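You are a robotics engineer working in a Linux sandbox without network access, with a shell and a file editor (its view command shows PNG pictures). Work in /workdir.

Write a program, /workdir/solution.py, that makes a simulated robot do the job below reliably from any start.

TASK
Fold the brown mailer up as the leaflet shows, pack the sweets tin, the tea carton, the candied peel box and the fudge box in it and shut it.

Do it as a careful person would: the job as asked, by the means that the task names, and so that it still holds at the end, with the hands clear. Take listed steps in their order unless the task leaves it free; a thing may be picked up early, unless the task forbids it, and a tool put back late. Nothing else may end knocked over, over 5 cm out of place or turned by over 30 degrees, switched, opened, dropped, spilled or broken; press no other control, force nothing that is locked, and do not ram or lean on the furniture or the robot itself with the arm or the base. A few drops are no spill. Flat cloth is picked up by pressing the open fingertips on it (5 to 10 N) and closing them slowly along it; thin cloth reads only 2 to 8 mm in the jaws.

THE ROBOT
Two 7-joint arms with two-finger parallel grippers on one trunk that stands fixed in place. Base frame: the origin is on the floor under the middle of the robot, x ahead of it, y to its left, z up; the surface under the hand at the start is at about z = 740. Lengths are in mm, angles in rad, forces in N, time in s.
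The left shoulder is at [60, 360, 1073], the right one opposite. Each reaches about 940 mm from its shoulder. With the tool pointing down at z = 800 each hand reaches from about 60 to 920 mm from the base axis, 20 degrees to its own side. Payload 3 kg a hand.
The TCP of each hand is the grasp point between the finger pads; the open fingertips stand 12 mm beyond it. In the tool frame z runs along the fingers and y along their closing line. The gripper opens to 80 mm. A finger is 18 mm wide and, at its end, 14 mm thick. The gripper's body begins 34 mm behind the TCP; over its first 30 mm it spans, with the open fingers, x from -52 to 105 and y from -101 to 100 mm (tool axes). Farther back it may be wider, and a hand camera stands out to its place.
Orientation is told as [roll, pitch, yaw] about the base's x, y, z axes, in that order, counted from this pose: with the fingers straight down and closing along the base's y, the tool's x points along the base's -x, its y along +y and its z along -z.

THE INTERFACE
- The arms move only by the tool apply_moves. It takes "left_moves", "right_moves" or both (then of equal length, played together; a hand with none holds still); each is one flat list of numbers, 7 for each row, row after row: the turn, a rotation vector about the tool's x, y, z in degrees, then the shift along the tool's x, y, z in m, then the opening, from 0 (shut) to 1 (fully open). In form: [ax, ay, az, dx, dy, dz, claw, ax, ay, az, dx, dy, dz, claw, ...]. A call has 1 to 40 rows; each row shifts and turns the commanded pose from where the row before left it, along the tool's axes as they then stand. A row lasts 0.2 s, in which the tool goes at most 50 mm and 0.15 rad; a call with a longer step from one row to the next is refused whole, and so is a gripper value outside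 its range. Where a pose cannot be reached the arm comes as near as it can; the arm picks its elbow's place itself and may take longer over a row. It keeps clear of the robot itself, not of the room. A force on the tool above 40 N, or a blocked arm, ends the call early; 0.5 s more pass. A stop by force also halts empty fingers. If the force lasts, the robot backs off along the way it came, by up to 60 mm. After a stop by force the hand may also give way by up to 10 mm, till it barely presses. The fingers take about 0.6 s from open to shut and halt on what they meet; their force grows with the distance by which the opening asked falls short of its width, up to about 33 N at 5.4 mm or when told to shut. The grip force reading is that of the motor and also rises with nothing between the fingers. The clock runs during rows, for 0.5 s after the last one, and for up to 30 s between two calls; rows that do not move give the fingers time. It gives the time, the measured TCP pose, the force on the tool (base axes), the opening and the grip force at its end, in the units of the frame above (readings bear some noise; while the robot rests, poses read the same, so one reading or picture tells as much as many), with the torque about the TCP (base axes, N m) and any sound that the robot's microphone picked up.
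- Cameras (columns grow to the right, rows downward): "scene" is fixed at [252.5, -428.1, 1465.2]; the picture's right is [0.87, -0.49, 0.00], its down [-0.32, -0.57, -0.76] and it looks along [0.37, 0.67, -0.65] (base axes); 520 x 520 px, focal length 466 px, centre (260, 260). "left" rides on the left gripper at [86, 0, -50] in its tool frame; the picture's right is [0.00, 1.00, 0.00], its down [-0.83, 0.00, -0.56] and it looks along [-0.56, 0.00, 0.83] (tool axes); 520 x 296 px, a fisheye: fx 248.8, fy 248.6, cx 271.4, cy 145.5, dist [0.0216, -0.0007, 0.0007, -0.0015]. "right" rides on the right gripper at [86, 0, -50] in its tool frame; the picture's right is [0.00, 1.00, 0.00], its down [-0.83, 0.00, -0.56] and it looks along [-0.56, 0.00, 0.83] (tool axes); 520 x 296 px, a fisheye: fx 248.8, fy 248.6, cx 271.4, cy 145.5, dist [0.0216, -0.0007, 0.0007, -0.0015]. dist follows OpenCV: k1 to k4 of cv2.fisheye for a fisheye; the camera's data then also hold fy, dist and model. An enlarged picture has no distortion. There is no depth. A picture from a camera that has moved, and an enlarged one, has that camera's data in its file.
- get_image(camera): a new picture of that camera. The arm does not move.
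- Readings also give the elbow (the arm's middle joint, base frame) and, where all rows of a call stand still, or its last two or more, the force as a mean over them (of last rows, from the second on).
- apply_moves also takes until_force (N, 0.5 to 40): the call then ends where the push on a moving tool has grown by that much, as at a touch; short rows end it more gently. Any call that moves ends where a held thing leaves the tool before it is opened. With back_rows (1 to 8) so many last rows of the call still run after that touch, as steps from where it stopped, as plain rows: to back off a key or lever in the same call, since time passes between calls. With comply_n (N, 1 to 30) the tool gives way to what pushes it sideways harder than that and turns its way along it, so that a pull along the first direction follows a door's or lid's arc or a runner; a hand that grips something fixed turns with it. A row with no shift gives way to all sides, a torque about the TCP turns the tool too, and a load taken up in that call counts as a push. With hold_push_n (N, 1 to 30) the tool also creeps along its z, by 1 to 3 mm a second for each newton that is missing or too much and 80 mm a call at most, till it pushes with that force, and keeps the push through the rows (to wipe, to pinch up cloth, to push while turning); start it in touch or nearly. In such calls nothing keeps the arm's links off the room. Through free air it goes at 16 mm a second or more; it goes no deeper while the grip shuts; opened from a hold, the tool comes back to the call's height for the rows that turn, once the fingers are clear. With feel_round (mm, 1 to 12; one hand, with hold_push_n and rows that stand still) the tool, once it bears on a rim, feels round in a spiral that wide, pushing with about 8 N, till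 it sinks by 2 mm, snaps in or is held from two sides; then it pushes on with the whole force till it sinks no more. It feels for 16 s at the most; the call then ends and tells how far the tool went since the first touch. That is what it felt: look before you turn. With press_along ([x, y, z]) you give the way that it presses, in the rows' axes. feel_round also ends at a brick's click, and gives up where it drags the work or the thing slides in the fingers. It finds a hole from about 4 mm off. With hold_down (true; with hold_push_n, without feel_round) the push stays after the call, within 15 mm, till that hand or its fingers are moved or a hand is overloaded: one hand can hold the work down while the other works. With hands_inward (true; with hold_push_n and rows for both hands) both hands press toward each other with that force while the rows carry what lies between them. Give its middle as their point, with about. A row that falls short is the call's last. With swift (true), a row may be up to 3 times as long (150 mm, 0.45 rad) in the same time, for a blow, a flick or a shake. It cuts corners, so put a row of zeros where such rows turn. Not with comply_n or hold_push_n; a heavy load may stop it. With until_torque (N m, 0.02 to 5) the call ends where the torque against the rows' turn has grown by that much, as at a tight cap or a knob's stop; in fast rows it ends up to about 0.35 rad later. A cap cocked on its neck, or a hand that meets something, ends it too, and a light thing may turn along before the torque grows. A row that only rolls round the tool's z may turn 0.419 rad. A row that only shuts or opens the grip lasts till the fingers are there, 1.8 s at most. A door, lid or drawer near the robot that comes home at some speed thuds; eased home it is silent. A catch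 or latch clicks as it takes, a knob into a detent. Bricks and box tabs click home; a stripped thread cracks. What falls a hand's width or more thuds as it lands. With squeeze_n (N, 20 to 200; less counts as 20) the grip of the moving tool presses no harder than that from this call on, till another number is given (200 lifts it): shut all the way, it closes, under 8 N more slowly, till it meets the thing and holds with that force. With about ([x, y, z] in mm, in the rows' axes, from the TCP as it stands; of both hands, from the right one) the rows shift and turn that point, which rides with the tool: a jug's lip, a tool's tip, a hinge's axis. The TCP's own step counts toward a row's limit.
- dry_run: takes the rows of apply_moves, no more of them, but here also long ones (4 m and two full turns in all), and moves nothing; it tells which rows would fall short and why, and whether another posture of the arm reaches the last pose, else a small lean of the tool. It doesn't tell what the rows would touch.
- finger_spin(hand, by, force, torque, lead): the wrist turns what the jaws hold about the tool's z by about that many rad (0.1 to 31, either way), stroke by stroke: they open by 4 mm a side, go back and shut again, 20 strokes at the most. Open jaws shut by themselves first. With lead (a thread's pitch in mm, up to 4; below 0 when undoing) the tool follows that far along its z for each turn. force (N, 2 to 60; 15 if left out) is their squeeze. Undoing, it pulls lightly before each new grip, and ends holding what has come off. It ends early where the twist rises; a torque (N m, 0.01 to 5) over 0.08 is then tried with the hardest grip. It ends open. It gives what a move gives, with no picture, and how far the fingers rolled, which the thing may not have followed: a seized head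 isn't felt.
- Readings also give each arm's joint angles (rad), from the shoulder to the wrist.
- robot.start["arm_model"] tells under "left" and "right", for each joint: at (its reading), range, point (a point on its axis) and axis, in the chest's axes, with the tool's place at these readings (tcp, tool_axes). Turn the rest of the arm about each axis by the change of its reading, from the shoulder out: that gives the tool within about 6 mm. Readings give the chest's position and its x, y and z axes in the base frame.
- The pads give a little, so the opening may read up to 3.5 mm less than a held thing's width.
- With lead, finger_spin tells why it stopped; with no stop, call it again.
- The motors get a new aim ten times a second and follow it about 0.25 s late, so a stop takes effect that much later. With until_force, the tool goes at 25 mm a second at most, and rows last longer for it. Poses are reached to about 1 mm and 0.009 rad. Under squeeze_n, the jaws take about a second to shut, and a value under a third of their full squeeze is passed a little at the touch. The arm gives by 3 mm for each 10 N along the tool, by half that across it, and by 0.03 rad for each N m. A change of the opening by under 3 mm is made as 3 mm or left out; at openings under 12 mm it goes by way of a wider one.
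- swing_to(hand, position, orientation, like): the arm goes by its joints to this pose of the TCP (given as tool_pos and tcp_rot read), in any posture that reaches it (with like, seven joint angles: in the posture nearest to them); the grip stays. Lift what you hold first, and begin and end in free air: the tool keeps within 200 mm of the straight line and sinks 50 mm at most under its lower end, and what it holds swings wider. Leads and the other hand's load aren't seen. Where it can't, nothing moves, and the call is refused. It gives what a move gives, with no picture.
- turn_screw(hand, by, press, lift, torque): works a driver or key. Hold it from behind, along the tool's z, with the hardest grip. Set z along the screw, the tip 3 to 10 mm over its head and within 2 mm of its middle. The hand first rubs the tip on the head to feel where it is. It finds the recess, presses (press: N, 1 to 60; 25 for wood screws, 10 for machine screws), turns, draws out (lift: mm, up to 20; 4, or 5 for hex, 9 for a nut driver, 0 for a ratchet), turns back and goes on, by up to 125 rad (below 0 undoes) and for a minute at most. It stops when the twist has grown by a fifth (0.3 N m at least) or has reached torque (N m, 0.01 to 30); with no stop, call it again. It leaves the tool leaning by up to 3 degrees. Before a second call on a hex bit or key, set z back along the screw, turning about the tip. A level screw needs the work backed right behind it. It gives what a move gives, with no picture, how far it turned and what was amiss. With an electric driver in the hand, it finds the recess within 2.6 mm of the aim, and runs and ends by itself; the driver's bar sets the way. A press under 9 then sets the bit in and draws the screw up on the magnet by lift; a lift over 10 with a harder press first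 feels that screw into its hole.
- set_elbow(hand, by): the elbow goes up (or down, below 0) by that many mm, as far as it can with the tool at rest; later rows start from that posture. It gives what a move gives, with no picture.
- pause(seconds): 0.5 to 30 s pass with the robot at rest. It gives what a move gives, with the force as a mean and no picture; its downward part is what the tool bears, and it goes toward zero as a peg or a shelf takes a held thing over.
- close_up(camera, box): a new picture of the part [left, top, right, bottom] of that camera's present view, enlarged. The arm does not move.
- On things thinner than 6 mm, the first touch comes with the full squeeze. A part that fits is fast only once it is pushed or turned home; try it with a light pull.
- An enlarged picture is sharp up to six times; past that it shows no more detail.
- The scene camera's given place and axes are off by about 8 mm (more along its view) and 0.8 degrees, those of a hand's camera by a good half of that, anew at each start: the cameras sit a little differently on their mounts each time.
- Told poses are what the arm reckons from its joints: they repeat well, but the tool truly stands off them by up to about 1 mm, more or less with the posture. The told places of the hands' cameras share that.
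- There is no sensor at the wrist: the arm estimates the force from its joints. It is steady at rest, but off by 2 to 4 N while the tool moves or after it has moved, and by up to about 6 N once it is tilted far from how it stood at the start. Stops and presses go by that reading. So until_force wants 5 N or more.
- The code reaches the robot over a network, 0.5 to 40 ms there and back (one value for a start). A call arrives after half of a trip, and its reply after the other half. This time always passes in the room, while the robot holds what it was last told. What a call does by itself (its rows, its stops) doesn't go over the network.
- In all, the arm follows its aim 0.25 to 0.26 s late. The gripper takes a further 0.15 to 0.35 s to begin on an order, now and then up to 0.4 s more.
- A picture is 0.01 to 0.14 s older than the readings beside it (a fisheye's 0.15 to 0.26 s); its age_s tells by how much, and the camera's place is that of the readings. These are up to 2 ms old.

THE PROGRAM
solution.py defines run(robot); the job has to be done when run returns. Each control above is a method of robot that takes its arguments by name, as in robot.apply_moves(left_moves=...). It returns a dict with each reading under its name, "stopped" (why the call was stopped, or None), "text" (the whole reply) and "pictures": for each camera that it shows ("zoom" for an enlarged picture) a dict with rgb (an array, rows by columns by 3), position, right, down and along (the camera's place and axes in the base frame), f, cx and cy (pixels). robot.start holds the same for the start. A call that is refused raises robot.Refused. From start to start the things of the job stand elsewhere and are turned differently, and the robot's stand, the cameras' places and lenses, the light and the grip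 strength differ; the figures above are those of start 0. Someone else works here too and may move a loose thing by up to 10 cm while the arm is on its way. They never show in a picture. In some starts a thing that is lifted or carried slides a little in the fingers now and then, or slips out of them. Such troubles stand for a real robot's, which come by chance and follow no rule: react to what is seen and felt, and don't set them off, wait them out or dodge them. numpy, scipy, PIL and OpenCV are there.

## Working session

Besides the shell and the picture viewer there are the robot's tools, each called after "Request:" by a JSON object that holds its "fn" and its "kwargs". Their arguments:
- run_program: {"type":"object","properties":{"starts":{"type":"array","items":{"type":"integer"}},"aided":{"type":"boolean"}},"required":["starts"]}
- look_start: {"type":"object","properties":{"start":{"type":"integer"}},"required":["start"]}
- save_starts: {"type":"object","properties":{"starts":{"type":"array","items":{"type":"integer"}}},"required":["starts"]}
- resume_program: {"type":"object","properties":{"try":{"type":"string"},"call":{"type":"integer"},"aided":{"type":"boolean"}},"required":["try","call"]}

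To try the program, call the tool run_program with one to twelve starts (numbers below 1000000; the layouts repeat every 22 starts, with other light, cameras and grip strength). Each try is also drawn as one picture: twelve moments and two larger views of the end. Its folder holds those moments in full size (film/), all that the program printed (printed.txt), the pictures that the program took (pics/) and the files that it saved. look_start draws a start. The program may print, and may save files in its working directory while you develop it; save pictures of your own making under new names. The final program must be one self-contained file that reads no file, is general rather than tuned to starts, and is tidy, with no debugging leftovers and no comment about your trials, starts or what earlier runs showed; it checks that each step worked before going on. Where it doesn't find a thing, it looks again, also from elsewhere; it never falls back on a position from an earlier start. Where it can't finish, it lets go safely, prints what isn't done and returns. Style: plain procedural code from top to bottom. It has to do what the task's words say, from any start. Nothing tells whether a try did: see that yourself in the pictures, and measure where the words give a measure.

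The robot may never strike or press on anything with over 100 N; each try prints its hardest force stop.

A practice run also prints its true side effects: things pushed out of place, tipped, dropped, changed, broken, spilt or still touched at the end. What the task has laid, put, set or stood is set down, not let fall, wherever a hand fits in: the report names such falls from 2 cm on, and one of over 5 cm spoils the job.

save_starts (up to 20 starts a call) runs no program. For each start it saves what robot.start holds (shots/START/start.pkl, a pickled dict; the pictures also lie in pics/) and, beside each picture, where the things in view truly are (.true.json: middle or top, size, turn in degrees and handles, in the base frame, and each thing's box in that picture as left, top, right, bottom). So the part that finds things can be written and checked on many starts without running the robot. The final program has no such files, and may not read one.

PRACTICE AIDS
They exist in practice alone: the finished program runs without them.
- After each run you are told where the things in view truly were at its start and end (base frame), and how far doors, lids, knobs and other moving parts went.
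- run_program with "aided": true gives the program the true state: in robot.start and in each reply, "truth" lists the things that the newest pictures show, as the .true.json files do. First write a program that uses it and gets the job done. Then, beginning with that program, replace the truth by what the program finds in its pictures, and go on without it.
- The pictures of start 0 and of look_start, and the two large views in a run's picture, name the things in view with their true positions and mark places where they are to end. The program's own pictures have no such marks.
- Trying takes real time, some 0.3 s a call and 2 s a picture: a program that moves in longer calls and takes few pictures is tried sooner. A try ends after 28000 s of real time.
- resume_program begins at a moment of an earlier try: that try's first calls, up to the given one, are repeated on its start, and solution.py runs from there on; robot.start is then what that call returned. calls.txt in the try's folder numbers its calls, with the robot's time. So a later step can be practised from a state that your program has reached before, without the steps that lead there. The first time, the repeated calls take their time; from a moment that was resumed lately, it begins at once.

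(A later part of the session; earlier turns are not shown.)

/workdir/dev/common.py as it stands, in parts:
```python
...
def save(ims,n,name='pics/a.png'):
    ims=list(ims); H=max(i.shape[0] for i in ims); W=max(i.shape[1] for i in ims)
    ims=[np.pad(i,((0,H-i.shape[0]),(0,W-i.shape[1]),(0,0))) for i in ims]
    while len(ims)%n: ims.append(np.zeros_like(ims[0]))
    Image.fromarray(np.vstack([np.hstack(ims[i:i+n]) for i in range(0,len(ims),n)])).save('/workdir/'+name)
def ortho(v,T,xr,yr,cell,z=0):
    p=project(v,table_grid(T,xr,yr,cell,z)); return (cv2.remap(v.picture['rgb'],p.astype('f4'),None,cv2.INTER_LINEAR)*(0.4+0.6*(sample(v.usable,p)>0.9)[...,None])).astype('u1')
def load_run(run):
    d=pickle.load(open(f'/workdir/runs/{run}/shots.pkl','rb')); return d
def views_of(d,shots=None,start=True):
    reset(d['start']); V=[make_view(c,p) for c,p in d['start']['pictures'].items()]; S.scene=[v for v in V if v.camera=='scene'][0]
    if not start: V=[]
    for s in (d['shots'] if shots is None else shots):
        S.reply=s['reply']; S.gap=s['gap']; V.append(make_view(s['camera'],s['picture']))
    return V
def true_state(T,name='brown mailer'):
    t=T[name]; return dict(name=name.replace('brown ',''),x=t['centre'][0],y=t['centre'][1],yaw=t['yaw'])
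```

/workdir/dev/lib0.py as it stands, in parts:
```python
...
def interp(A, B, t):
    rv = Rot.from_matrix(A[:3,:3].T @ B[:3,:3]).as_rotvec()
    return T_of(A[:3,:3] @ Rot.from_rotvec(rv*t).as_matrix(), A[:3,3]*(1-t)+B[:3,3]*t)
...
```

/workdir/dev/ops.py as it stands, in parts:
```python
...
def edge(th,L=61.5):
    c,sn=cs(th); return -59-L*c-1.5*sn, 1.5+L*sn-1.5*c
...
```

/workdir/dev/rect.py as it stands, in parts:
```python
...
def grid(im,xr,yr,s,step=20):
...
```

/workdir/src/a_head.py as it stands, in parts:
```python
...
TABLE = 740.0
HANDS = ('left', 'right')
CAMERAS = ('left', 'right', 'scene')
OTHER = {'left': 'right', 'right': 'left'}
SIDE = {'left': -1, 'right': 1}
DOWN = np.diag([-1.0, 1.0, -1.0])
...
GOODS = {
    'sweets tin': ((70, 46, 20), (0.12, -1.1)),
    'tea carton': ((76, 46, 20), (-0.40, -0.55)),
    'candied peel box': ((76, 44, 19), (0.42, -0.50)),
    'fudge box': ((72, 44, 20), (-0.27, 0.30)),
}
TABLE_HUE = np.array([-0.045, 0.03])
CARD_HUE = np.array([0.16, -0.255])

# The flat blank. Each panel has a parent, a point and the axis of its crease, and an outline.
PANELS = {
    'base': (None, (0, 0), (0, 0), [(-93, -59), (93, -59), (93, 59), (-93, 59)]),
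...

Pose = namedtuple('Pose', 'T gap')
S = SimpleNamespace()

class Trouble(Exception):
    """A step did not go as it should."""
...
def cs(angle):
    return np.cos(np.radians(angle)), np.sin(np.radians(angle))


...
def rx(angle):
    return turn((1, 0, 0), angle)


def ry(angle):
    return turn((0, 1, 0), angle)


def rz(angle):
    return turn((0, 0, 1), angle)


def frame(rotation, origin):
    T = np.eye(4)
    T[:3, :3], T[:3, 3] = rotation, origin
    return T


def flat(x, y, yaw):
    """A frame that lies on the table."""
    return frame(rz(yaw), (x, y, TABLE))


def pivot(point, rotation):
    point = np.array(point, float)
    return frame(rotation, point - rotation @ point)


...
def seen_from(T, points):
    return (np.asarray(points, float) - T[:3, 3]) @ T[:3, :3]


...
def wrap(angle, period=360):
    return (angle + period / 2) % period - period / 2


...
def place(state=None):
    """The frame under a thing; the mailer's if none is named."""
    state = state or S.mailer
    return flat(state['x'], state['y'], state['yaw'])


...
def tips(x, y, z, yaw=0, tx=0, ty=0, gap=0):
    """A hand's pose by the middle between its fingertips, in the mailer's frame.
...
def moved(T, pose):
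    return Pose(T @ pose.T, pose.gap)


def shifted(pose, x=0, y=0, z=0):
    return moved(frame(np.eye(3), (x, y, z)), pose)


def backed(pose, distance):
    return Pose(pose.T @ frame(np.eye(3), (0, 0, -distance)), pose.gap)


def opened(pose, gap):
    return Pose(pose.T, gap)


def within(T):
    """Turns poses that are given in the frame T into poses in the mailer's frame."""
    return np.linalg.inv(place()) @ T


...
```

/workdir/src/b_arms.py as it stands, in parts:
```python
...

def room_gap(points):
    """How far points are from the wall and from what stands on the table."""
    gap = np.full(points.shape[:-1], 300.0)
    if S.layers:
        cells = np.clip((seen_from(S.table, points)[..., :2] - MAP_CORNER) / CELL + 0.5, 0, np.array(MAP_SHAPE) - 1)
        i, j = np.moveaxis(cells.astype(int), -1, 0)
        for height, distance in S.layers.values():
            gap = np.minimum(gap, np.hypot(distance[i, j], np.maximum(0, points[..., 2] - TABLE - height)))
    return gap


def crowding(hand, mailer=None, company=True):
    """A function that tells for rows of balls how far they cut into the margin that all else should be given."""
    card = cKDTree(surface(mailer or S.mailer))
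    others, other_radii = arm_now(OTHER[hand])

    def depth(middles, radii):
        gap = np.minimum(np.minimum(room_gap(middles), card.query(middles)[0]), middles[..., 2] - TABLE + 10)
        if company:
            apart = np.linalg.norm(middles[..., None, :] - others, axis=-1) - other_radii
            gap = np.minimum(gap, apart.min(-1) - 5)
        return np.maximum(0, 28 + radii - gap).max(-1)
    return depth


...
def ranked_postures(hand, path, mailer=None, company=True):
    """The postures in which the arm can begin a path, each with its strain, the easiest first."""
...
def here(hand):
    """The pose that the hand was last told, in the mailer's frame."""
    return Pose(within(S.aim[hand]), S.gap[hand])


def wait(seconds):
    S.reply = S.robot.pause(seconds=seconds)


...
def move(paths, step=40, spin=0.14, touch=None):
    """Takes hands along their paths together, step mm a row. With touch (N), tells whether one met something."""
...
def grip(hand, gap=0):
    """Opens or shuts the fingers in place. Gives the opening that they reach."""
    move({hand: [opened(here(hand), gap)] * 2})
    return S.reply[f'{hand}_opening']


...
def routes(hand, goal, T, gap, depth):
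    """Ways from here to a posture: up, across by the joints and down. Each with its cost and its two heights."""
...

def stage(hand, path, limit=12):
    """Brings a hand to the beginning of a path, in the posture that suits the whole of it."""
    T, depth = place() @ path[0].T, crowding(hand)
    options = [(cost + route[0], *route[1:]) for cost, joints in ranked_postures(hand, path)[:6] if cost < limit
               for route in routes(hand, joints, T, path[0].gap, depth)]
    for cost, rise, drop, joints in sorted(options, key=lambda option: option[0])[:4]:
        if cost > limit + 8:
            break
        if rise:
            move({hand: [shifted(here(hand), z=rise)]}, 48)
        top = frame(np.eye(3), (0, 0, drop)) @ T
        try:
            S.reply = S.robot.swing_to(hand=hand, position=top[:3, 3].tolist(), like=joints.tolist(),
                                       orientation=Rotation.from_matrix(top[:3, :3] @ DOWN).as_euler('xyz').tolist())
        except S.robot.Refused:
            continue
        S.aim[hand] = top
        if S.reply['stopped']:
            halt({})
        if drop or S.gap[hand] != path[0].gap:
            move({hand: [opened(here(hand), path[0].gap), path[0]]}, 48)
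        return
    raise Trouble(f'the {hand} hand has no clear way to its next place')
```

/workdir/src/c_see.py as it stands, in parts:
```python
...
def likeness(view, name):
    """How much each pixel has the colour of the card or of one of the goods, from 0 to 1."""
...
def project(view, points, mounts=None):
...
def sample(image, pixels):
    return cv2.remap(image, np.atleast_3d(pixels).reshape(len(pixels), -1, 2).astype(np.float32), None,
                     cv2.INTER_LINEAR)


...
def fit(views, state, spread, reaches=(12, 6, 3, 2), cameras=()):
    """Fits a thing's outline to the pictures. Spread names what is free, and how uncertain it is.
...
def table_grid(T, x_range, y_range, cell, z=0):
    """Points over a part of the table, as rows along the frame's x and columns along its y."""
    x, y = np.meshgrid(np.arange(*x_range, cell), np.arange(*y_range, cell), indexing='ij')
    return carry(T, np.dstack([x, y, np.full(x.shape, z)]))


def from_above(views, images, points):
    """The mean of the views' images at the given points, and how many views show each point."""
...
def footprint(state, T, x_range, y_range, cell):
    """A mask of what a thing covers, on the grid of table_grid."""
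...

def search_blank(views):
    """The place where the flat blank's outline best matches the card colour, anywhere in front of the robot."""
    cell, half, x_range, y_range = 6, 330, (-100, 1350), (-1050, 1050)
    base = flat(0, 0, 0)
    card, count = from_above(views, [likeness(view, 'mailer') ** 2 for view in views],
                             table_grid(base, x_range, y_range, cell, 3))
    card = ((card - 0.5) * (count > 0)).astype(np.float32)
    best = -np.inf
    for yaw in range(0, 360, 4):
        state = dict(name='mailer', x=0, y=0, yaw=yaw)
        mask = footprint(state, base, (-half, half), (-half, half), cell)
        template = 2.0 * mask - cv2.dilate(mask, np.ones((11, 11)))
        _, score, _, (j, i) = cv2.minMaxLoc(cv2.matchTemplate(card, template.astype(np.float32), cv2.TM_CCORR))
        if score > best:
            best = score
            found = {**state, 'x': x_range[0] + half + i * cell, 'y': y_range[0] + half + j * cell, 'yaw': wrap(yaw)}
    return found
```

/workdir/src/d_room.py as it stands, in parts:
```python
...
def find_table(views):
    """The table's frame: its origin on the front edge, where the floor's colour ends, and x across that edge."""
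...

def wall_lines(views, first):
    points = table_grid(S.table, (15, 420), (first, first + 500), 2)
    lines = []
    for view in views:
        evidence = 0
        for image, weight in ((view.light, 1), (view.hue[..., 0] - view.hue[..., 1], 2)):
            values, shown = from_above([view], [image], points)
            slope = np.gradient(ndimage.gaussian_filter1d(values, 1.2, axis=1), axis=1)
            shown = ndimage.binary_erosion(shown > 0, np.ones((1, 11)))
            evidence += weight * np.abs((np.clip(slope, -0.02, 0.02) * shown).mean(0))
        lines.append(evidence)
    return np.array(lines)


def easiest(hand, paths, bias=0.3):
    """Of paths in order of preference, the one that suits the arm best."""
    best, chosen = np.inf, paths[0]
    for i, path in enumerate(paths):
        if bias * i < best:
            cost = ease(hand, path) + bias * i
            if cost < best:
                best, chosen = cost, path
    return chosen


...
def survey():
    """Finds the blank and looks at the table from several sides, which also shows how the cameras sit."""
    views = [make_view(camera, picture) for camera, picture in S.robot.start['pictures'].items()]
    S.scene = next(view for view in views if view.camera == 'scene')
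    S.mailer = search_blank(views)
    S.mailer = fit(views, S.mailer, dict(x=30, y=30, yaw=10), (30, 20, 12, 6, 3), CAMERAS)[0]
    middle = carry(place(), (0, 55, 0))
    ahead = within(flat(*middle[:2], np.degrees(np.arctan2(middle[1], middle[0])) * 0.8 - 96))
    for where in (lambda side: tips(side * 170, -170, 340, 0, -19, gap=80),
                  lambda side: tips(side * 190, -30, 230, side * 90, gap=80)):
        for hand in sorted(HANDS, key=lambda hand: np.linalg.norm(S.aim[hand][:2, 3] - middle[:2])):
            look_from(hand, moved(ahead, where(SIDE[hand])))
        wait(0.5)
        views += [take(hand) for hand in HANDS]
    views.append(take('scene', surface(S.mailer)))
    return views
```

```bash
cd /workdir; python3 - <<'E'
import re
p='src/a_head.py'; s=open(p).read()
s=s.replace("""CARD_HUE = np.array([0.16, -0.255])
""","""CARD_HUE = np.array([0.16, -0.255])
# The map of the table: its ranges along the table's x and y, and the size of a cell.
MAP = (-300, 800), (-700, 900), 4
""")
open(p,'w').write(s)
p='src/b_arms.py'; s=open(p).read()
a=s.index('def room_gap'); b=s.index('def crowding')
s=s[:a]+'''def on_map(distance, points):
    """A map's values under the given points."""
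    cells = (seen_from(S.table, points)[..., :2] - (MAP[0][0], MAP[1][0])) / MAP[2] + 0.5
    return distance[tuple(np.moveaxis(np.clip(cells, 0, np.array(distance.shape) - 1).astype(int), -1, 0))]


def room_gap(points, layers=None):
    """How far points are from the wall and from what stands on the table."""
    gap = np.full(points.shape[:-1], 300.0)
    for height, distance in (S.layers[name] for name in layers or S.layers):
        gap = np.minimum(gap, np.hypot(on_map(distance, points), np.maximum(0, points[..., 2] - TABLE - height)))
    return gap


'''+s[b:]
open(p,'w').write(s)
p='src/c_see.py'; s=open(p).read()
a=s.index('def search_blank')
s=s[:a]+'''def search(views, name, T, grid, allowed=None):
    """Where on a grid a thing's outline best matches its colour. Gives its state and the match, 1 at best."""
    half, ring, height, period = (72, 16, 16, 180) if name in GOODS else (330, 30, 3, 360)
    cell = grid[2]
    like, count = from_above(views, [likeness(view, name) ** 2 for view in views], table_grid(T, *grid, height))
    like = np.pad((2 * like - 1) * (count > 0), half // cell).astype(np.float32)
    best = -np.inf
    for yaw in range(0, period, 4):
        state = dict(name=name, x=0, y=0, yaw=yaw)
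        mask = footprint(state, flat(0, 0, 0), (-half, half + 1), (-half, half + 1), cell)
        template = 2.0 * mask - cv2.dilate(mask, np.ones((2 * ring // cell + 1,) * 2))
        match = cv2.matchTemplate(like, np.float32(template / np.abs(template).sum()), cv2.TM_CCORR)
        _, score, _, (j, i) = cv2.minMaxLoc(match, allowed)
        if score > best:
            best = score
            at = T @ frame(rz(yaw), (grid[0][0] + i * cell, grid[1][0] + j * cell, 0))
    return dict(name=name, x=at[0, 3], y=at[1, 3], yaw=heading(at)), best


'''
open(p,'w').write(s)
p='src/a_head.py'; s=open(p).read()
s=s.replace('''def pivot(point''','''def heading(T):
    return np.degrees(np.arctan2(T[1, 0], T[0, 0]))


def pivot(point''')
open(p,'w').write(s)
p='src/d_room.py'; s=open(p).read()
a=s.index('def wall_lines'); b=s.index('def easiest')
s=s[:a]+'''def distances(mask):
    return ndimage.distance_transform_edt(~mask) * MAP[2] if mask.any() else np.full(mask.shape, 999.0)


def off_table(views):
    """A map of how far the hue is from that of the table round the blank; NaN where no view shows it."""
    points = table_grid(S.table, *MAP)
    near = distances(footprint(S.mailer, S.table, *MAP) > 0)
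    ring = (near > 15) & (near < 90) & (seen_from(S.table, points)[..., 0] > 20)
    maps = []
    for view in views:
        pixels = project(view, points)
        hue, shown = sample(view.hue, pixels), sample(view.usable, pixels) > 0.9
        table = hue[ring & shown & (np.abs(hue).max(2) < 0.15)]
        if len(table) > 100:
            maps.append(np.ma.array(hue - np.median(table, 0), mask=np.dstack([~shown] * 2)))
    hue = np.ma.median(np.ma.array(maps), 0).filled(np.nan)
    return hue[..., 0] - hue[..., 1], np.abs(hue).max(2)


def map_room(views):
    """Maps the wall at the table's end, and the tall and the low things on the table. Finds the goods."""
    warmth, tint = off_table(views)
    u, v = np.moveaxis(seen_from(S.table, table_grid(S.table, *MAP))[..., :2], -1, 0)
    profile = np.percentile(np.nan_to_num(warmth, nan=0.06)[(u[:, 0] > 20) & (u[:, 0] < 450)], 35, axis=0)
    rise = np.roll(ndimage.minimum_filter1d(profile, 15), -9) - np.roll(ndimage.median_filter(profile, 7), 5)
    rise[(v[0] < seen_from(S.table, place()[:3, 3])[1] + 200) | (v[0] > MAP[1][1] - 60)] = 0
    beyond = v >= (v[0, np.argmax(rise > 0.9 * rise.max())] + 8 if rise.max() > 0.03 else np.inf)
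    top = (u > 15) & (distances(beyond) > 15) & (distances(footprint(S.mailer, S.table, *MAP) > 0) > 10)
    pale = ndimage.binary_opening(top & ~(tint < 0.055) & ~(tint > 0.17), np.ones((6, 6)))
    taken = ndimage.binary_opening(top & ~(tint < 0.065), np.ones((2, 2)))
    tall = taken & (distances(pale) < 50)
    S.layers = dict(wall=(2000, distances(beyond)), tall=(350, distances(tall)))
    S.free = np.uint8((u > 0) & ~beyond & ~tall)
    S.goods = {}
    for name in GOODS:
        find_goods(views, name)
    S.layers['low'] = (55, distances(taken & ~tall & (S.layers['goods'][1] > 22)))


def find_goods(views, name):
    """Searches the table for one of the goods and notes its place. Tells whether the pictures show it."""
    state, match = search(views, name, S.table, MAP, S.free)
    if match > 0.35:
        S.goods[name] = fit(views, state, dict(x=8, y=8, yaw=10), (10, 6, 3, 2))[0]
    map_goods()
    print(name, round(match, 2))
    return match > 0.35


def map_goods():
    covered = sum((footprint(state, S.table, *MAP) for state in S.goods.values()), np.zeros_like(S.free))
    S.layers['goods'] = (22, distances(covered > 0))


'''+s[b:]
s=s.replace("S.mailer = search_blank(views)","S.mailer = search(views, 'mailer', flat(0, 0, 0), ((100, 1050), (-750, 750), 6))[0]")
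open(p,'w').write(s)
E
cat > dev/v7.py <<'E'
exec(open('/workdir/dev/common.py').read())
ims=[]
for i in (1,3,7,11,12,13,16,2):
    d=load_run(f'072_start{i}'); V=views_of(d); T=true_state(d['truth'])
    t0=time.time()
    S.mailer,m=search(V[:3], 'mailer', flat(0, 0, 0), ((100, 1050), (-750, 750), 6)); print(i,S.mailer,m,T)
    S.mailer,n,q=fit(V,T,dict(x=10,y=10,yaw=3),(12,8,5,3,2),CAMERAS)
    S.table=find_table(V); t1=time.time(); map_room(V); print(t1-t0,time.time()-t1)
    for n,g in S.goods.items():
        t=true_state(d['truth'],n); print('   ',n,np.array([g['x']-t['x'],g['y']-t['y'],wrap(g['yaw']-t['yaw'],180)]))
    L=S.layers; print('wall',MAP[1][0]+4*np.argmax(L['wall'][1][0]==0))
    P=table_grid(S.table,*MAP)
    O=np.array([ortho(v,S.table,*MAP) for v in V]).astype(float); sh=np.array([sample(v.usable,project(v,P))>0.9 for v in V])
    O[~sh]=np.nan; med=np.nan_to_num(np.nanmedian(O,0))
    for k,c in (('wall',(255,0,0)),('tall',(255,0,255)),('low',(0,0,255)),('goods',(0,255,0))):
        m=L[k][1]==0; med[m]=med[m]*0.6+np.array(c)*0.4
    ims.append(med.astype('u1'))
save(ims,3)
E
python3 dev/v7.py 2>&1 | grep -v -i warn
```

```text
  O[~sh]=np.nan; med=np.nan_to_num(np.nanmedian(O,0))
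1 {'name': 'mailer', 'x': np.float64(430.0), 'y': np.float64(132.0), 'yaw': np.float64(-100.0)} 0.7931572794914246 {'name': 'mailer', 'x': 434.0, 'y': 127.0, 'yaw': -100.0}
sweets tin 0.8
tea carton 0.77
candied peel box 0.8
fudge box 0.69
0.7686340808868408 0.8248538970947266
    sweets tin [1.7 1.8 0. ]
    tea carton [2.9 2.6 0.9]
    candied peel box [ 2.5  2.2 -1.1]
    fudge box [ 3.4  1.3 -2.2]
wall 560
3 {'name': 'mailer', 'x': np.float64(484.0), 'y': np.float64(252.0), 'yaw': np.float64(-76.00000000000001)} 0.8199570178985596 {'name': 'mailer', 'x': 483.0, 'y': 257.0, 'yaw': -78.0}
sweets tin 0.86
tea carton 0.77
candied peel box 0.69
fudge box 0.66
0.7615885734558105 0.8167104721069336
    sweets tin [-0.3 -0.4  0.3]
    tea carton [ 0.   0.1 -0.1]
    candied peel box [-0.2 -1.1 -0.9]
    fudge box [-0.8 -0.6 -0.2]
wall 704
7 {'name': 'mailer', 'x': np.float64(676.0), 'y': np.float64(102.0), 'yaw': np.float64(20.0)} 0.8308826684951782 {'name': 'mailer', 'x': 670.0, 'y': 107.0, 'yaw': 20.0}
sweets tin 0.85
tea carton 0.68
candied peel box 0.77
fudge box 0.64
0.7553713321685791 0.8750758171081543
    sweets tin [ 3.5 -1.6 -0.2]
    tea carton [ 2.7 -2.2  1.1]
    candied peel box [ 2.5 -2.6 -0. ]
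    fudge box [ 0.9 -2.5  1.6]
wall 552
11 {'name': 'mailer', 'x': np.float64(370.0), 'y': np.float64(144.0), 'yaw': np.float64(-100.0)} 0.7548401951789856 {'name': 'mailer', 'x': 373.0, 'y': 152.0, 'yaw': -101.0}
sweets tin 0.79
tea carton 0.53
candied peel box 0.74
fudge box 0.71
0.7605781555175781 0.7902462482452393
    sweets tin [ 2.4  0.1 -1.1]
    tea carton [ 1.7 -1.2  0. ]
    candied peel box [ 2.  -0.8 -0.7]
    fudge box [ 0.5 -1.6  0.5]
wall 556
12 {'name': 'mailer', 'x': np.float64(544.0), 'y': np.float64(-354.0), 'yaw': np.float64(-136.0)} 0.7058216333389282 {'name': 'mailer', 'x': 552.0, 'y': -346.0, 'yaw': -137.0}
sweets tin 0.82
tea carton 0.69
candied peel box 0.71
fudge box 0.68
0.7924849987030029 0.9049899578094482
    sweets tin [0.5 2.2 1.4]
    tea carton [0.4 2.3 0.4]
    candied peel box [-1.   2.9  0.6]
    fudge box [ 0.8  1.6 -0.1]
wall 600
13 {'name': 'mailer', 'x': np.float64(454.0), 'y': np.float64(174.0), 'yaw': np.float64(-152.0)} 0.7905251979827881 {'name': 'mailer', 'x': 443.0, 'y': 171.0, 'yaw': -153.0}
sweets tin 0.86
tea carton 0.73
candied peel box 0.78
fudge box 0.76
0.794682502746582 0.7940435409545898
    sweets tin [-0.2 -2.5 -0.2]
    tea carton [-1.2 -2.1 -0.4]
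    candied peel box [-1.8 -2.1 -0.9]
    fudge box [-0.1 -2.  -0.9]
wall 604
16 {'name': 'mailer', 'x': np.float64(592.0), 'y': np.float64(-354.0), 'yaw': np.float64(-164.00000000000003)} 0.7896628975868225 {'name': 'mailer', 'x': 589.0, 'y': -349.0, 'yaw': -165.0}
sweets tin 0.68
tea carton 0.68
candied peel box 0.77
fudge box 0.55
0.7544510364532471 0.7815537452697754
    sweets tin [ 1.   0.6 -1.7]
    tea carton [0.3 1.9 0.5]
    candied peel box [0.3 1.4 0.2]
    fudge box [-18.5  -0.8 -85.7]
wall 652
2 {'name': 'mailer', 'x': np.float64(568.0), 'y': np.float64(162.0), 'yaw': np.float64(-96.0)} 0.6317654848098755 {'name': 'mailer', 'x': 563.0, 'y': 153.0, 'yaw': -95.0}
sweets tin 0.78
tea carton 0.74
candied peel box 0.78
fudge box 0.63
0.7642946243286133 0.8023552894592285
    sweets tin [2.9 0.  0.4]
    tea carton [ 2.2  0.1 -0.5]
    candied peel box [ 2.6 -1.1 -0.2]
    fudge box [ 1.8 -1.1 -0.8]
wall 608
```

View /workdir/pics/a.png

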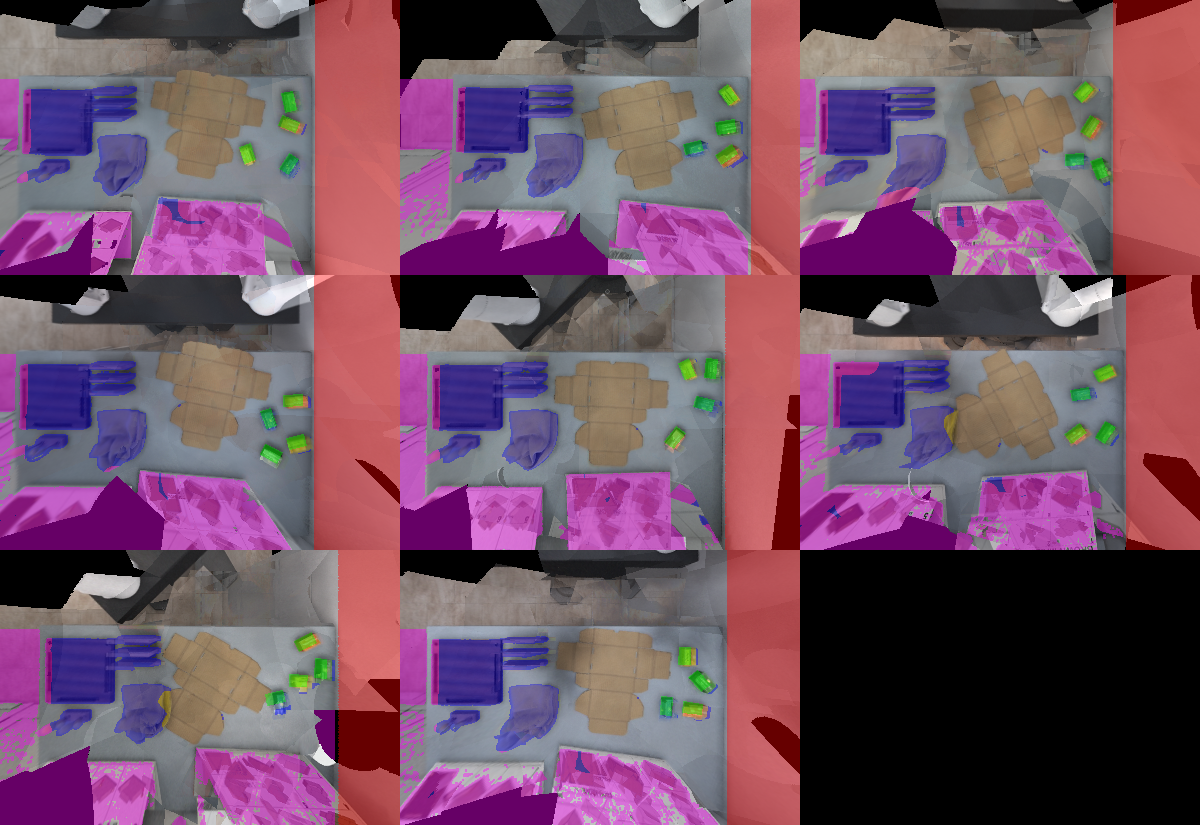

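```bash
cd /workdir; ls -t dev/*.py | head -50 | tr '\n' ' '; echo; for f in f1 f2 f3 f4 f5 f7 f9 f11; do echo "== $f"; cat dev/$f.py; done
```

```text
dev/v7.py dev/v6.py dev/v5.py dev/v4.py dev/v3.py dev/common.py dev/fake.py dev/m1.py dev/tail0.py dev/v2.py dev/t0.py dev/v1.py dev/col.py dev/f12.py dev/f11.py dev/ops4.py dev/f10.py dev/f9.py dev/f8.py dev/lib0.py dev/items.py dev/f7.py dev/f6.py dev/f4.py dev/ops3.py dev/g4.py dev/wall.py dev/g3.py dev/f5.py dev/k2.py dev/f3.py dev/ops2.py dev/lay.py dev/arm.py dev/k1.py dev/jl.py dev/g2.py dev/g1.py dev/geo.py dev/f2.py dev/f1.py dev/top2.py dev/e18.py dev/ops.py dev/kin.py dev/e16.py dev/e17.py dev/e14.py dev/e15.py dev/e13.py 
== f1
def main(robot):
    trueB(); unfold()
    move(left=mp(-120,90,230,-100),right=mp(150,-120,230,0),step=45)
    front_wall(); trueB()
    move(left=mp(-150,90,150,-90),step=45)
    grip_front('right')
    slide('right',528,138,-90); trueB()
    h='right'; H='left'; top=58
    hold=lambda dz,dy=0: press_pose(H,SG[H]*55,137,dz,dy,18)
    move(**{H:[hold(100),hold(5)]},claw=80,step=40)
    move(**{H:[hold(-5,-2)]},step=3); st('press')
    f=lambda th: about(fgrip(h,np.interp(th,(0,40,60),(90,70,68))),[0,59,1.5],rx(-th))
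    move(**{h:[f(t) for t in np.linspace(10,top,6)]},step=15); refresh(); st('raised'); snap(0,0,50,130)
    G.r=G.robot.pause(seconds=3)
    move(**{h:[f(t) for t in np.linspace(top-10,0,6)]},step=15); st('lowered')
    move(**{H:[hold(3),press_pose(H,-60,120,50,0,18),press_pose(H,-60,120,130,0,5)]},step=15); refresh(); st('free')
    back_wall()
== f2
def main(robot):
    setB(528,138,-90); h='right'; H='left'
    G.cmd={'left':meas('left'),'right':fgrip('right',90)}; G.claw={'left':1,'right':0}
    slide('right',500,138,-90); trueB(); top=58
    hold=lambda dz,dy=0: press_pose(H,SG[H]*55,137,dz,dy,18)
    move(**{H:[hold(100),hold(5)]},claw=80,step=40)
    move(**{H:[hold(-5,-2)]},step=3); st('press')
    f=lambda th: about(fgrip(h,np.interp(th,(0,40,60),(90,70,68))),[0,59,1.5],rx(-th))
    move(**{h:[f(t) for t in np.linspace(10,top,6)]},step=15); st('raised')
    G.r=G.robot.pause(seconds=3)
    move(**{h:[f(t) for t in np.linspace(top-10,0,6)]},step=15); st('lowered')
    let_go('right')
    move(right=[flap_hold('right',110),flap_hold('right',5)],step=35)
    move(right=flap_hold('right',-5),step=3); st('hold2')
    move(**{H:[hold(3),press_pose(H,-60,120,50,0,18),press_pose(H,-60,120,130,0,5)]},step=15); refresh(); st('free')
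    back_wall()
== f3
def main(robot):
    setB(498,137,-89.3)
    G.cmd['right']=up('right',-8)
    front_ear('left')
    p=[flap_hold('left',100),flap_hold('left',5)]; stage('left',p)
    move(left=p,claw=80,step=35)
    move(left=flap_hold('left',-5),step=3); st('hold2')
    move(right=up('right',120),step=30)
    back_ear('right'); front_ear('right'); 
    move(right=mp(200,-60,200,30)); refresh(); st('end'); snap(0,0,50,100)
== f4
def main(robot):
    setB(505,137,-91); G.cmd['left']=tgrip('left'); G.claw['left']=0
    move(right=mp(220,-60,220,30),step=40)
    move(left=[G.cmd['left']]*2,claw=40)
    move(left=[back('left',70),shift(back('left',70),-150,-100,0)],step=35); refresh(); trueB(); st('free')
    for k,n in enumerate(('candied peel box','sweets tin','fudge box','tea carton')):
        if not truth(n): G.r['truth']=G.tr
        if k==0: G.tr=G.r['truth']
        pack(n,k); snap(0,0,30,80)
== f5
def main(robot):
    setB(512,138,-94); h='right'; H='left'; x=38
    hold=lambda dz,dy=0: mp(SG[H]*25,20+dy,3+9*cs(24)[1]+dz,180,-24)
    def P(th,feed=0,low=12):
        tx=np.interp(th,(0,60,130),(12,15,32)); c,s=cs(tx)
        return edge_pose(x,*hinge_pt(-1,61.5-feed-low,th),tx)
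    G.cmd={'left':hold(-6,-2),'right':P(145)}; G.claw={'left':1,'right':0}
    for th in (145,150,155,160,165,170):
        move(right=P(th),step=3); refresh(); st(str(th))
    snap(0,-30,50,90)
    G.r=G.robot.pause(seconds=4); refresh(); st('held')
    move(right=[P(t) for t in np.linspace(150,75,5)],step=15); refresh(); st('rel')
    G.r=G.robot.pause(seconds=10); refresh(); st('later')
== f7
exec(open('/workdir/dev/f6.py').read().split('def main')[0])
def main(robot):
    refresh(); trueB(); st('start'); G.tr=G.r['truth']
    P=lambda x,y,z: T_of(rz(0)@R0,[x,y,740+z+12])
    stage('left',[P(560,470,150),P(560,520,150),P(560,520,10)])
    for z in (150,80,50,10):
        move(left=[P(560,470,z)],step=30); f0=np.array(G.r['left_force'])
        move(left=[P(560,520,z)],step=3,until_force=6)
        print(z,G.r['left_tool_pos'],np.array(G.r['left_force'])-f0)
        move(left=[P(560,470,z)],step=30)
    move(left=[P(560,470,100)],step=30)
    Image.fromarray(robot.get_image(camera='left')['pictures']['left']['rgb']).save('w.png')
    refresh()
    pack('sweets tin',1); snap(0,0,30,80)
== f9
def main(robot):
    refresh(); trueB(); st('start'); name='tea carton'; h='left'; G.claw['left']=0
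    slot=lambda z,ty=7,x=-34,y=3: item_grip(G.B@T_of(ry(ty),[x,y,z]),name)
    move(left=[slot(85),slot(41)],step=25); move(left=slot(26.5),step=6); st('low')
    move(left=[slot(26.5)]*2,claw=51); move(left=[slot(90),slot(150,0,-60,-50),slot(300,0,-60,-50)],step=30); refresh(); trueB(); st('out')
    hold_tuck('left')
    wing('right')
    move(right=shift(G.cmd['right'],60,0,100))
    release('left'); move(left=shift(G.cmd['left'],-200,0,0)); refresh(); st('free')
== f11
def main(robot):
    refresh(); trueB(); st('start')
    move(left=shift(G.cmd['left'],30,-20,30))
    move(right=shift(G.cmd['right'],0,0,70))
    shut('right')
```

```bash
cd /workdir; python3 - <<'E'
p='src/d_room.py'; s=open(p).read()
s=s.replace("rise.max())] + 8 if","rise.max())] + 4 if")
s=s.replace("""    S.layers['low'] = (55, distances(taken & ~tall & (S.layers['goods'][1] > 22)))
""","""    blobs = ndimage.label(taken & ~tall & (S.layers['goods'][1] > 16))[0]
    S.layers['low'] = (55, distances((blobs > 0) & (np.bincount(blobs.ravel())[blobs] > 70)))
""")
s=s.replace("    print(name, round(match, 2))\n","")
open(p,'w').write(s)
p='src/b_arms.py'; s=open(p).read()
s=s.replace('''def stage(hand, path, limit=12):''','''def stage(hand, path, company=True, limit=12):''')
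s=s.replace("for cost, joints in ranked_postures(hand, path)[:6] if cost < limit\n               for route in routes(hand, joints, T, path[0].gap, depth)]","for cost, joints in ranked_postures(hand, path, None, company)[:6]\n               if cost < limit for route in routes(hand, joints, T, path[0].gap, depth)]")
open(p,'w').write(s)
p='src/a_head.py'; s=open(p).read()
s=s.replace("""Pose = namedtuple('Pose', 'T gap')
""","""# What the opening reads with one layer of card in the fingers, and with a side wall that is rolled over.
CARD, DOUBLE_WALL = (1.2, 5.5), (7, 15)

Pose = namedtuple('Pose', 'T gap')
Stroke = namedtuple('Stroke', 'paths step pause holds', defaults=(0, None))
""")
open(p,'w').write(s)
E
cat > src/e_strokes.py <<'E'
# ---------------------------------------------------------------- strokes

def reach(hand, pose):
    """The stroke that brings a hand in from wherever it is."""
    return Stroke({hand: [pose]}, None)


def go(hand, step, *poses, pause=0, holds=None):
    """A stroke of one hand. Holds is the range that its opening must read at the end."""
    return Stroke({hand: list(poses)}, step, pause, holds)


def legs(strokes):
    """For each stroke that brings a hand in, by its number: the hand and all of its way from there on."""
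    found, latest = {}, {}
    for i, stroke in enumerate(strokes):
        for hand, path in stroke.paths.items():
            if not stroke.step:
                found[i] = latest[hand] = hand, []
            latest[hand][1].extend(path)
    return found


def play(strokes, company=True):
    ways = legs(strokes)
    for i, stroke in enumerate(strokes):
        if not stroke.step:
            stage(*ways[i], company)
            continue
        spin = min(0.14, stroke.step / 100)
        hand, path = next(iter(stroke.paths.items()))
        try:
            move(stroke.paths, stroke.step, spin)
        except Slip:
            if stroke.holds:
                raise
            done = np.argmin([np.linalg.norm((pose.T - here(hand).T)[:3, 3]) for pose in path])
            move({name: poses[min(done, len(poses) - 1):] for name, poses in stroke.paths.items()}, stroke.step, spin)
        opening = S.reply[f'{hand}_opening']
        if stroke.holds and not stroke.holds[0] < opening < stroke.holds[1]:
            raise Trouble(f'the {hand} fingers stand {opening:.1f} mm apart')
        if stroke.pause:
            wait(stroke.pause)


def back_off():
    """Lets go of the card and draws the hands that are near it back along their fingers."""
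    for hand in HANDS:
        for _ in range(2):
            try:
                if S.aim[hand][2, 3] < TABLE + 250:
                    grip(hand, max(S.gap[hand], 24))
                    move({hand: [backed(here(hand), 60)]}, 15)
                break
            except Trouble as trouble:
                print(f'While drawing back: {trouble}.')


def hinge(end, radius, angle):
    """Where the outer face of the front (end -1) or back wall (end 1) is, in y and z, so far from its crease."""
    c, s = cs(angle)
    return end * (59 + radius * c + 1.5 * s), 1.5 + radius * s - 1.5 * c


def press_down(hand, pose, pull=0):
    return [reach(hand, shifted(pose, z=80)), go(hand, 25, shifted(pose, z=5)), go(hand, 3, shifted(pose, 0, -pull, -5))]


def lift_off(hand, pose):
    return [go(hand, 30, shifted(pose, z=80))]


def take_hold(hand, pose, gap=50):
    return [reach(hand, opened(backed(pose, 65), gap)), go(hand, 30, opened(pose, gap)),
            go(hand, 30, pose, pose, holds=CARD)]


def let_go(hand, pose, gap=45):
    pose = opened(pose, gap)
    return [go(hand, 30, pose, pose, backed(pose, 65))]


def on_flap(hand):
    """Open fingertips on the flat side flap, to hold the mailer in place."""
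    return tips(SIDE[hand] * 200, 0, 3, SIDE[hand] * 90, gap=80)


def front_wall_strokes(hand):
    """One hand holds the base down. The other lifts the front wall where it juts over the table's edge."""
    other = OTHER[hand]
    hold = tips(SIDE[other] * 25, 20, 5.7, 180, -24, gap=80)

    def finger(angle, feed=0):
        lean = np.interp(angle, (0, 60, 130), (12, 15, 32))
        c, s = cs(lean)
        y, z = np.add(hinge(-1, 61.5 - feed, angle), (12 * s, -12 * c)) if angle < 90 - lean else hinge(-1, 49.5, angle)
        return tips(SIDE[hand] * 38, y - 9 * c, z - 9 * s, 0, lean)

    beside = shifted(finger(0, -6), z=-1)
    return [*press_down(other, hold, 2), reach(hand, shifted(beside, 0, -6, 90)),
            go(hand, 25, shifted(beside, 0, -4, 17)), go(hand, 4, beside),
            go(hand, 2, finger(0, 2), finger(6, 4), finger(15, 4)),
            go(hand, 4, finger(25, 4), finger(35, 4), finger(45, 4)),
            go(hand, 8, finger(55, 3), finger(65, 2), finger(75, 1), *map(finger, range(90, 171, 10)), pause=4),
            go(hand, 15, *map(finger, range(155, 74, -20))), *lift_off(hand, finger(75)), *lift_off(other, hold)]


def front_grip(hand, angle=90):
    """The fingers on the upper part of the raised front wall."""
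    c, s = cs(angle)
    return tips(SIDE[hand] * 55, -59 - 44 * c, 1.5 + 44 * s, SIDE[hand] * 90, 90 - angle, SIDE[hand] * 20)


def slide_strokes(hand, states):
    """Draws the mailer along the table by its front wall."""
    poses = [moved(within(place(state)), front_grip(hand)) for state in states]
    return [*take_hold(hand, front_grip(hand)), go(hand, 20, *poses, holds=CARD), *let_go(hand, poses[-1])]


def back_wall_strokes(hand):
    """Breaks the back crease by tipping the base up. That lifts the lid enough for a finger to get under it."""
    other, side = OTHER[hand], SIDE[hand]
    hold = tips(side * 55, 137, 5.8, side * 90, 0, side * 18, 80)
    tipped = [moved(pivot((0, 59, 1.5), rx(-angle)), front_grip(other, np.interp(angle, (0, 40, 60), (90, 76, 74))))
              for angle in np.linspace(0, 58, 7)]

    def finger(y, z, lean=0):
        c, s = cs(lean)
        return tips(side * 30, y + 9 * c, z - 9 * s, 0, -lean)

    def under_rim(angle):
        y, z = hinge(1, 232, angle)
        low = np.interp(angle, (8, 15, 35, 60), (20, 20, 12, 16))
        return finger(y, max(4, z - low), np.interp(angle, (10, 40), (0, 8)))

    behind = [finger(*hinge(1, radius, angle), lean) for radius, angle, lean in (
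        (220, 72, 8), (217, 90, 8), (217, 105, 10), (215, 118, 20), (200, 128, 28), (140, 133, 28), (85, 136, 28),
        (85, 141, 25))]
    return [*press_down(hand, hold, 2), *take_hold(other, tipped[0]),
            go(other, 15, *tipped[1:], pause=3, holds=CARD), go(other, 15, *tipped[::-1], holds=CARD),
            *let_go(other, tipped[0]), *press_down(other, on_flap(other)),
            go(hand, 15, shifted(hold, z=3), shifted(hold, side * 5, -17, 50), shifted(hold, side * 5, -17, 110)),
            reach(hand, finger(290, 110)), go(hand, 35, finger(302, 80), finger(302, 4)),
            go(hand, 12, *map(under_rim, (5, 10, 15, 20, 25, 30, 37, 45, 55, 65, 75))),
            go(hand, 22, *behind[1:-1]), go(hand, 5, behind[-1], pause=4), go(hand, 30, *behind[-3::-1]),
            *lift_off(hand, behind[0]), *lift_off(other, on_flap(other))]


def ear_pose(side, end, angle, wall, radius, z, yaw, lean, roll, gap):
    """One finger of the hand against the outer face of an ear that is folded to this angle."""
    R = rz(side * yaw) @ rx(lean) @ ry(-side * roll) @ rz(90) @ DOWN
    (c, s), (ca, sa) = cs(wall), cs(angle)
    up, out, across = np.array([(0, end * c, s), (0, end * s, -c), (side, 0, 0)])
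    normal = sa * across + ca * out
    facing = normal @ R
    point = (side * 90, end * 59, 0) + radius * (ca * across - sa * out) + (z - 1.5) * up
    point += normal * (1.5 + 9 * abs(facing[0]) + 7 * abs(facing[1]) + 8 * max(0, facing[2]))
    point[2] = z
    return Pose(frame(R, point - R[:, 1] * np.sign(R[:2, 1] @ (side, 1)) * (gap / 2 + 7) - 12 * R[:, 2]), gap)


def back_ear_strokes(hand):
    side = SIDE[hand]

    def finger(angle):
        return ear_pose(side, 1, angle, *(np.interp(angle, (-20, 20, 40, 60, 80, 100, 135), values) for values in (
            (77, 88, 88, 86, 84, 82, 80), (46, 44, 44, 44, 44, 44, 44), (35, 36, 37, 37, 37, 37, 36),
            (60, 54, 45, 34, 28, 22, 15), (33, 32, 30, 25, 20, 15, 14), (-2, -6, -10, -17, -18, -17, -15))), 80)

    return [reach(hand, shifted(finger(-20), side * 60, 0, 110)), go(hand, 40, shifted(finger(-20), side * 22, 0, 40)),
            go(hand, 15, finger(-20)), go(hand, 11, *map(finger, (*range(-10, 41, 10), *range(55, 136, 16))), pause=4),
            go(hand, 20, *map(finger, (120, 103, 87, 70)), backed(finger(70), 60))]


def front_ear_strokes(hand):
    def finger(angle):
        wall, radius = np.interp(angle, (-45, 20, 90, 140), (86, 90, 88, 84)), np.interp(angle, (20, 60), (45, 42))
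        return ear_pose(SIDE[hand], -1, angle, wall, radius, 30, 90, 10, 10, np.interp(angle, (0, 70), (0, 80)))

    return [reach(hand, backed(finger(-48), 70)), go(hand, 30, finger(-48)),
            go(hand, 12, *map(finger, range(-30, 141, 17)), pause=4),
            go(hand, 20, *map(finger, (125, 107, 88, 70)), backed(finger(70), 70))]


def ear_strokes(hand):
    """Pushes the ears of one side in that are still out, while the other hand holds the mailer."""
    other = OTHER[hand]
    strokes = press_down(other, on_flap(other))
    for ear, make in (('back ear', back_ear_strokes), ('front ear', front_ear_strokes)):
        if not folded(f'{hand} {ear}'):
            strokes += make(hand)
    return strokes + lift_off(other, on_flap(other))


def side_wall_strokes(hand):
    """The other hand tips the mailer by its tuck, so that this one gets under the flap and rolls it over the ears."""
    other, side = OTHER[hand], SIDE[hand]
    back = S.mailer.get('back wall', 72)

    def tuck(angle, pitch, gap):
        y, z = hinge(1, 212, angle)
        return tips(-side * 42, y - 1.5, z, -side * 90, pitch, -side * 25, gap)

    def face(x, z, gap=0, low=22, lean=15):
        c, s = cs(lean)
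        return tips(side * (x + (14 + gap / 2) * c - low * s), -8, z - (14 + gap / 2) * s - low * c, 0, 0, side * lean, gap)

    def arc(angle, gap, low=10, lean=15):
        c, s = cs(angle)
        return face(93 + 126 * c + 1.5 * s, 1.5 + 126 * s, gap, low, lean)

    def astride(x, z, gap=44):
        return tips(side * (x + gap / 2), -8, z, gap=gap)

    def pinch(x, lean, gap=0):
        c, s = cs(lean)
        return tips(side * (x - 9 * s), -8, 37 - 9 * c, 0, 0, side * lean, gap)

    hold, waiting = tuck(90, 0, 0), tuck(back, max(back - 90, -8), 70)
    half_tipped, tipped = (moved(pivot((-side * 93, 0, 0), ry(-side * angle)), hold) for angle in (9, 18))
    return [reach(other, backed(waiting, 60)), go(other, 30, waiting),
            go(other, 20, opened(hold, 6), hold, hold, hold, holds=CARD), reach(hand, face(228, 170)),
            go(other, 25, tipped, holds=CARD), go(hand, 25, face(222, 90)), go(hand, 8, face(207, 90)),
            Stroke({other: [half_tipped, hold], hand: [face(199, 88), face(186, 86)]}, 10, holds=CARD),
            go(hand, 12, arc(50, 10, 16), arc(60, 25), arc(70, 44, lean=8), arc(80, 44, 25, 0), astride(109, 88)),
            go(hand, 6, astride(98, 84), astride(89, 78), astride(80, 70), astride(72, 66)),
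            go(hand, 8, astride(64, 60), astride(62, 42), astride(67.5, 27)),
            go(hand, 40, *[pinch(84, -10, 30)] * 2, *[pinch(88, -10)] * 4, holds=DOUBLE_WALL),
            go(hand, 40, *(pinch(89.5, lean) for lean in (8, 0, -5, -10) for _ in range(4))),
            go(hand, 20, *[pinch(89.5, -10, 30)] * 3, pinch(89.5, -5, 30), astride(74.5, 110, 30)),
            *let_go(other, hold, 40)]


def tuck_grip(hand, angle=0, down=2.5):
    """The fingers on the tuck of the upright lid, turned about the tuck's crease."""
    pose = tips(SIDE[hand] * -15, 60.3, 212 - down, SIDE[hand] * 90, 0, SIDE[hand] * 8)
    return moved(pivot((0, 60.3, 179.5 - down), rx(angle)), pose)


def wing_strokes(hand):
    """One finger pushes the wing round; then the fingers pinch it against the lid, so that it stays folded."""
    other, side = OTHER[hand], SIDE[hand]

    def pad(x, y, gap=55):
        return tips(side * x, y + gap / 2, 135, side * 90, 0, side * 60, gap)

    def push(angle):
        (c, s), radius = cs(angle), np.interp(angle, (90, 120), (43, 48))
        return pad(86.5 + radius * c + 1.5 * s, 60 - radius * s + 1.5 * c + np.interp(angle, (75, 105), (14, 0)))

    def pinch(angle, slack=0):
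        c, s = cs(180 - angle)
        gap = 1.5 + (23.5 * s + 1.5) / c
        return pad(63, 61.5 - gap, gap + slack)

    return [*take_hold(other, tuck_grip(other, 0, 0)), go(other, 10, tuck_grip(other)),
            reach(hand, pad(190, 100)), go(hand, 30, pad(130, 90)), go(hand, 10, *map(push, range(0, 121, 15))),
            go(hand, 8, pinch(130, 6), pinch(145, 1), pinch(155), *[pinch(165)] * 3, pause=4),
            go(hand, 15, pinch(130, 10), push(120), push(100), push(80), pad(150, 25)),
            go(hand, 30, shifted(pad(150, 25), side * 50, 0, 70)), *let_go(other, tuck_grip(other))]


def tuck_strokes(hand):
    return [*take_hold(hand, tuck_grip(hand, 0, 0)),
            go(hand, 12, *(tuck_grip(hand, angle) for angle in (0, 15, 30, 45, 60, 75, 92)), pause=4, holds=CARD),
            go(hand, 12, tuck_grip(hand, 75), tuck_grip(hand, 55, 0)), *let_go(hand, tuck_grip(hand, 55, 0), 40)]


def lid_strokes(hand):
    """The fingers straddle the tuck's crease, steer the tuck in behind the front wall and press the lid home."""
    other, side = OTHER[hand], SIDE[hand]

    def cap(tuck):
        c, s = cs(tuck)
        gap = 57 * s - 3
        return tips(0, 64 - gap / 2, 181 + 57 * c, side * 90, gap=gap)

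    def straddle(lid, tuck, on_tuck, on_lid, slack=0):
        (c, s), (ct, st) = cs(lid), cs(tuck)
        along, inward = np.array([(-s, c), (-c, -s)])
        crease = (60, 64.5) + 115 * along
        front = crease + on_tuck * (ct * along + st * inward) + 1.5 * (st * along - ct * inward)
        rear = crease - on_lid * along - (1.5 + slack) * inward
        span = rear - front
        return tips(0, *(front + rear) / 2, side * 90, np.degrees(np.arctan2(span[1], span[0])), 0, np.linalg.norm(span))

    def push(lid, on_lid, lean, gap):
        (c, s), (cl, sl) = cs(lid), cs(lean)
        y, z = 60 - (115 - on_lid) * s + 1.5 * c, 64.5 + (115 - on_lid) * c + 1.5 * s
        return tips(0, y - gap / 2 * cl, z - gap / 2 * sl, side * 90, lean, 0, gap)

    def stop(x, y, z):
        R = rz(-side * 135) @ rx(35) @ rz(90) @ DOWN
        return Pose(frame(R, (-side * x, y, z) - 12 * R[:, 2]), 0)

    home = push(91.5, 34, 0, 80)
    return [reach(hand, shifted(cap(45), z=50)), go(hand, 30, cap(45)),
            go(hand, 8, cap(60), cap(75), cap(90), straddle(0, 102, 46, 9, 2), straddle(0, 112, 40, 14),
               straddle(10, 112, 40, 18), straddle(25, 112, 38, 25), straddle(40, 112, 36, 31)),
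            reach(other, stop(130, 110, 150)), go(other, 30, stop(70, 95, 35)), go(other, 5, stop(70, 75, 35)),
            go(hand, 8, straddle(52, 114, 34, 35), straddle(60, 114, 32, 38), straddle(66, 112, 30, 40),
               straddle(70, 110, 27, 40), push(74, 38, 18, 55), push(80, 38, 10, 70), push(86, 36, 3, 80),
               push(90, 34, 0, 80), home, pause=1),
            *lift_off(hand, home), go(other, 25, stop(70, 100, 35), stop(130, 110, 150))]


E
```

```text
(no output)
```

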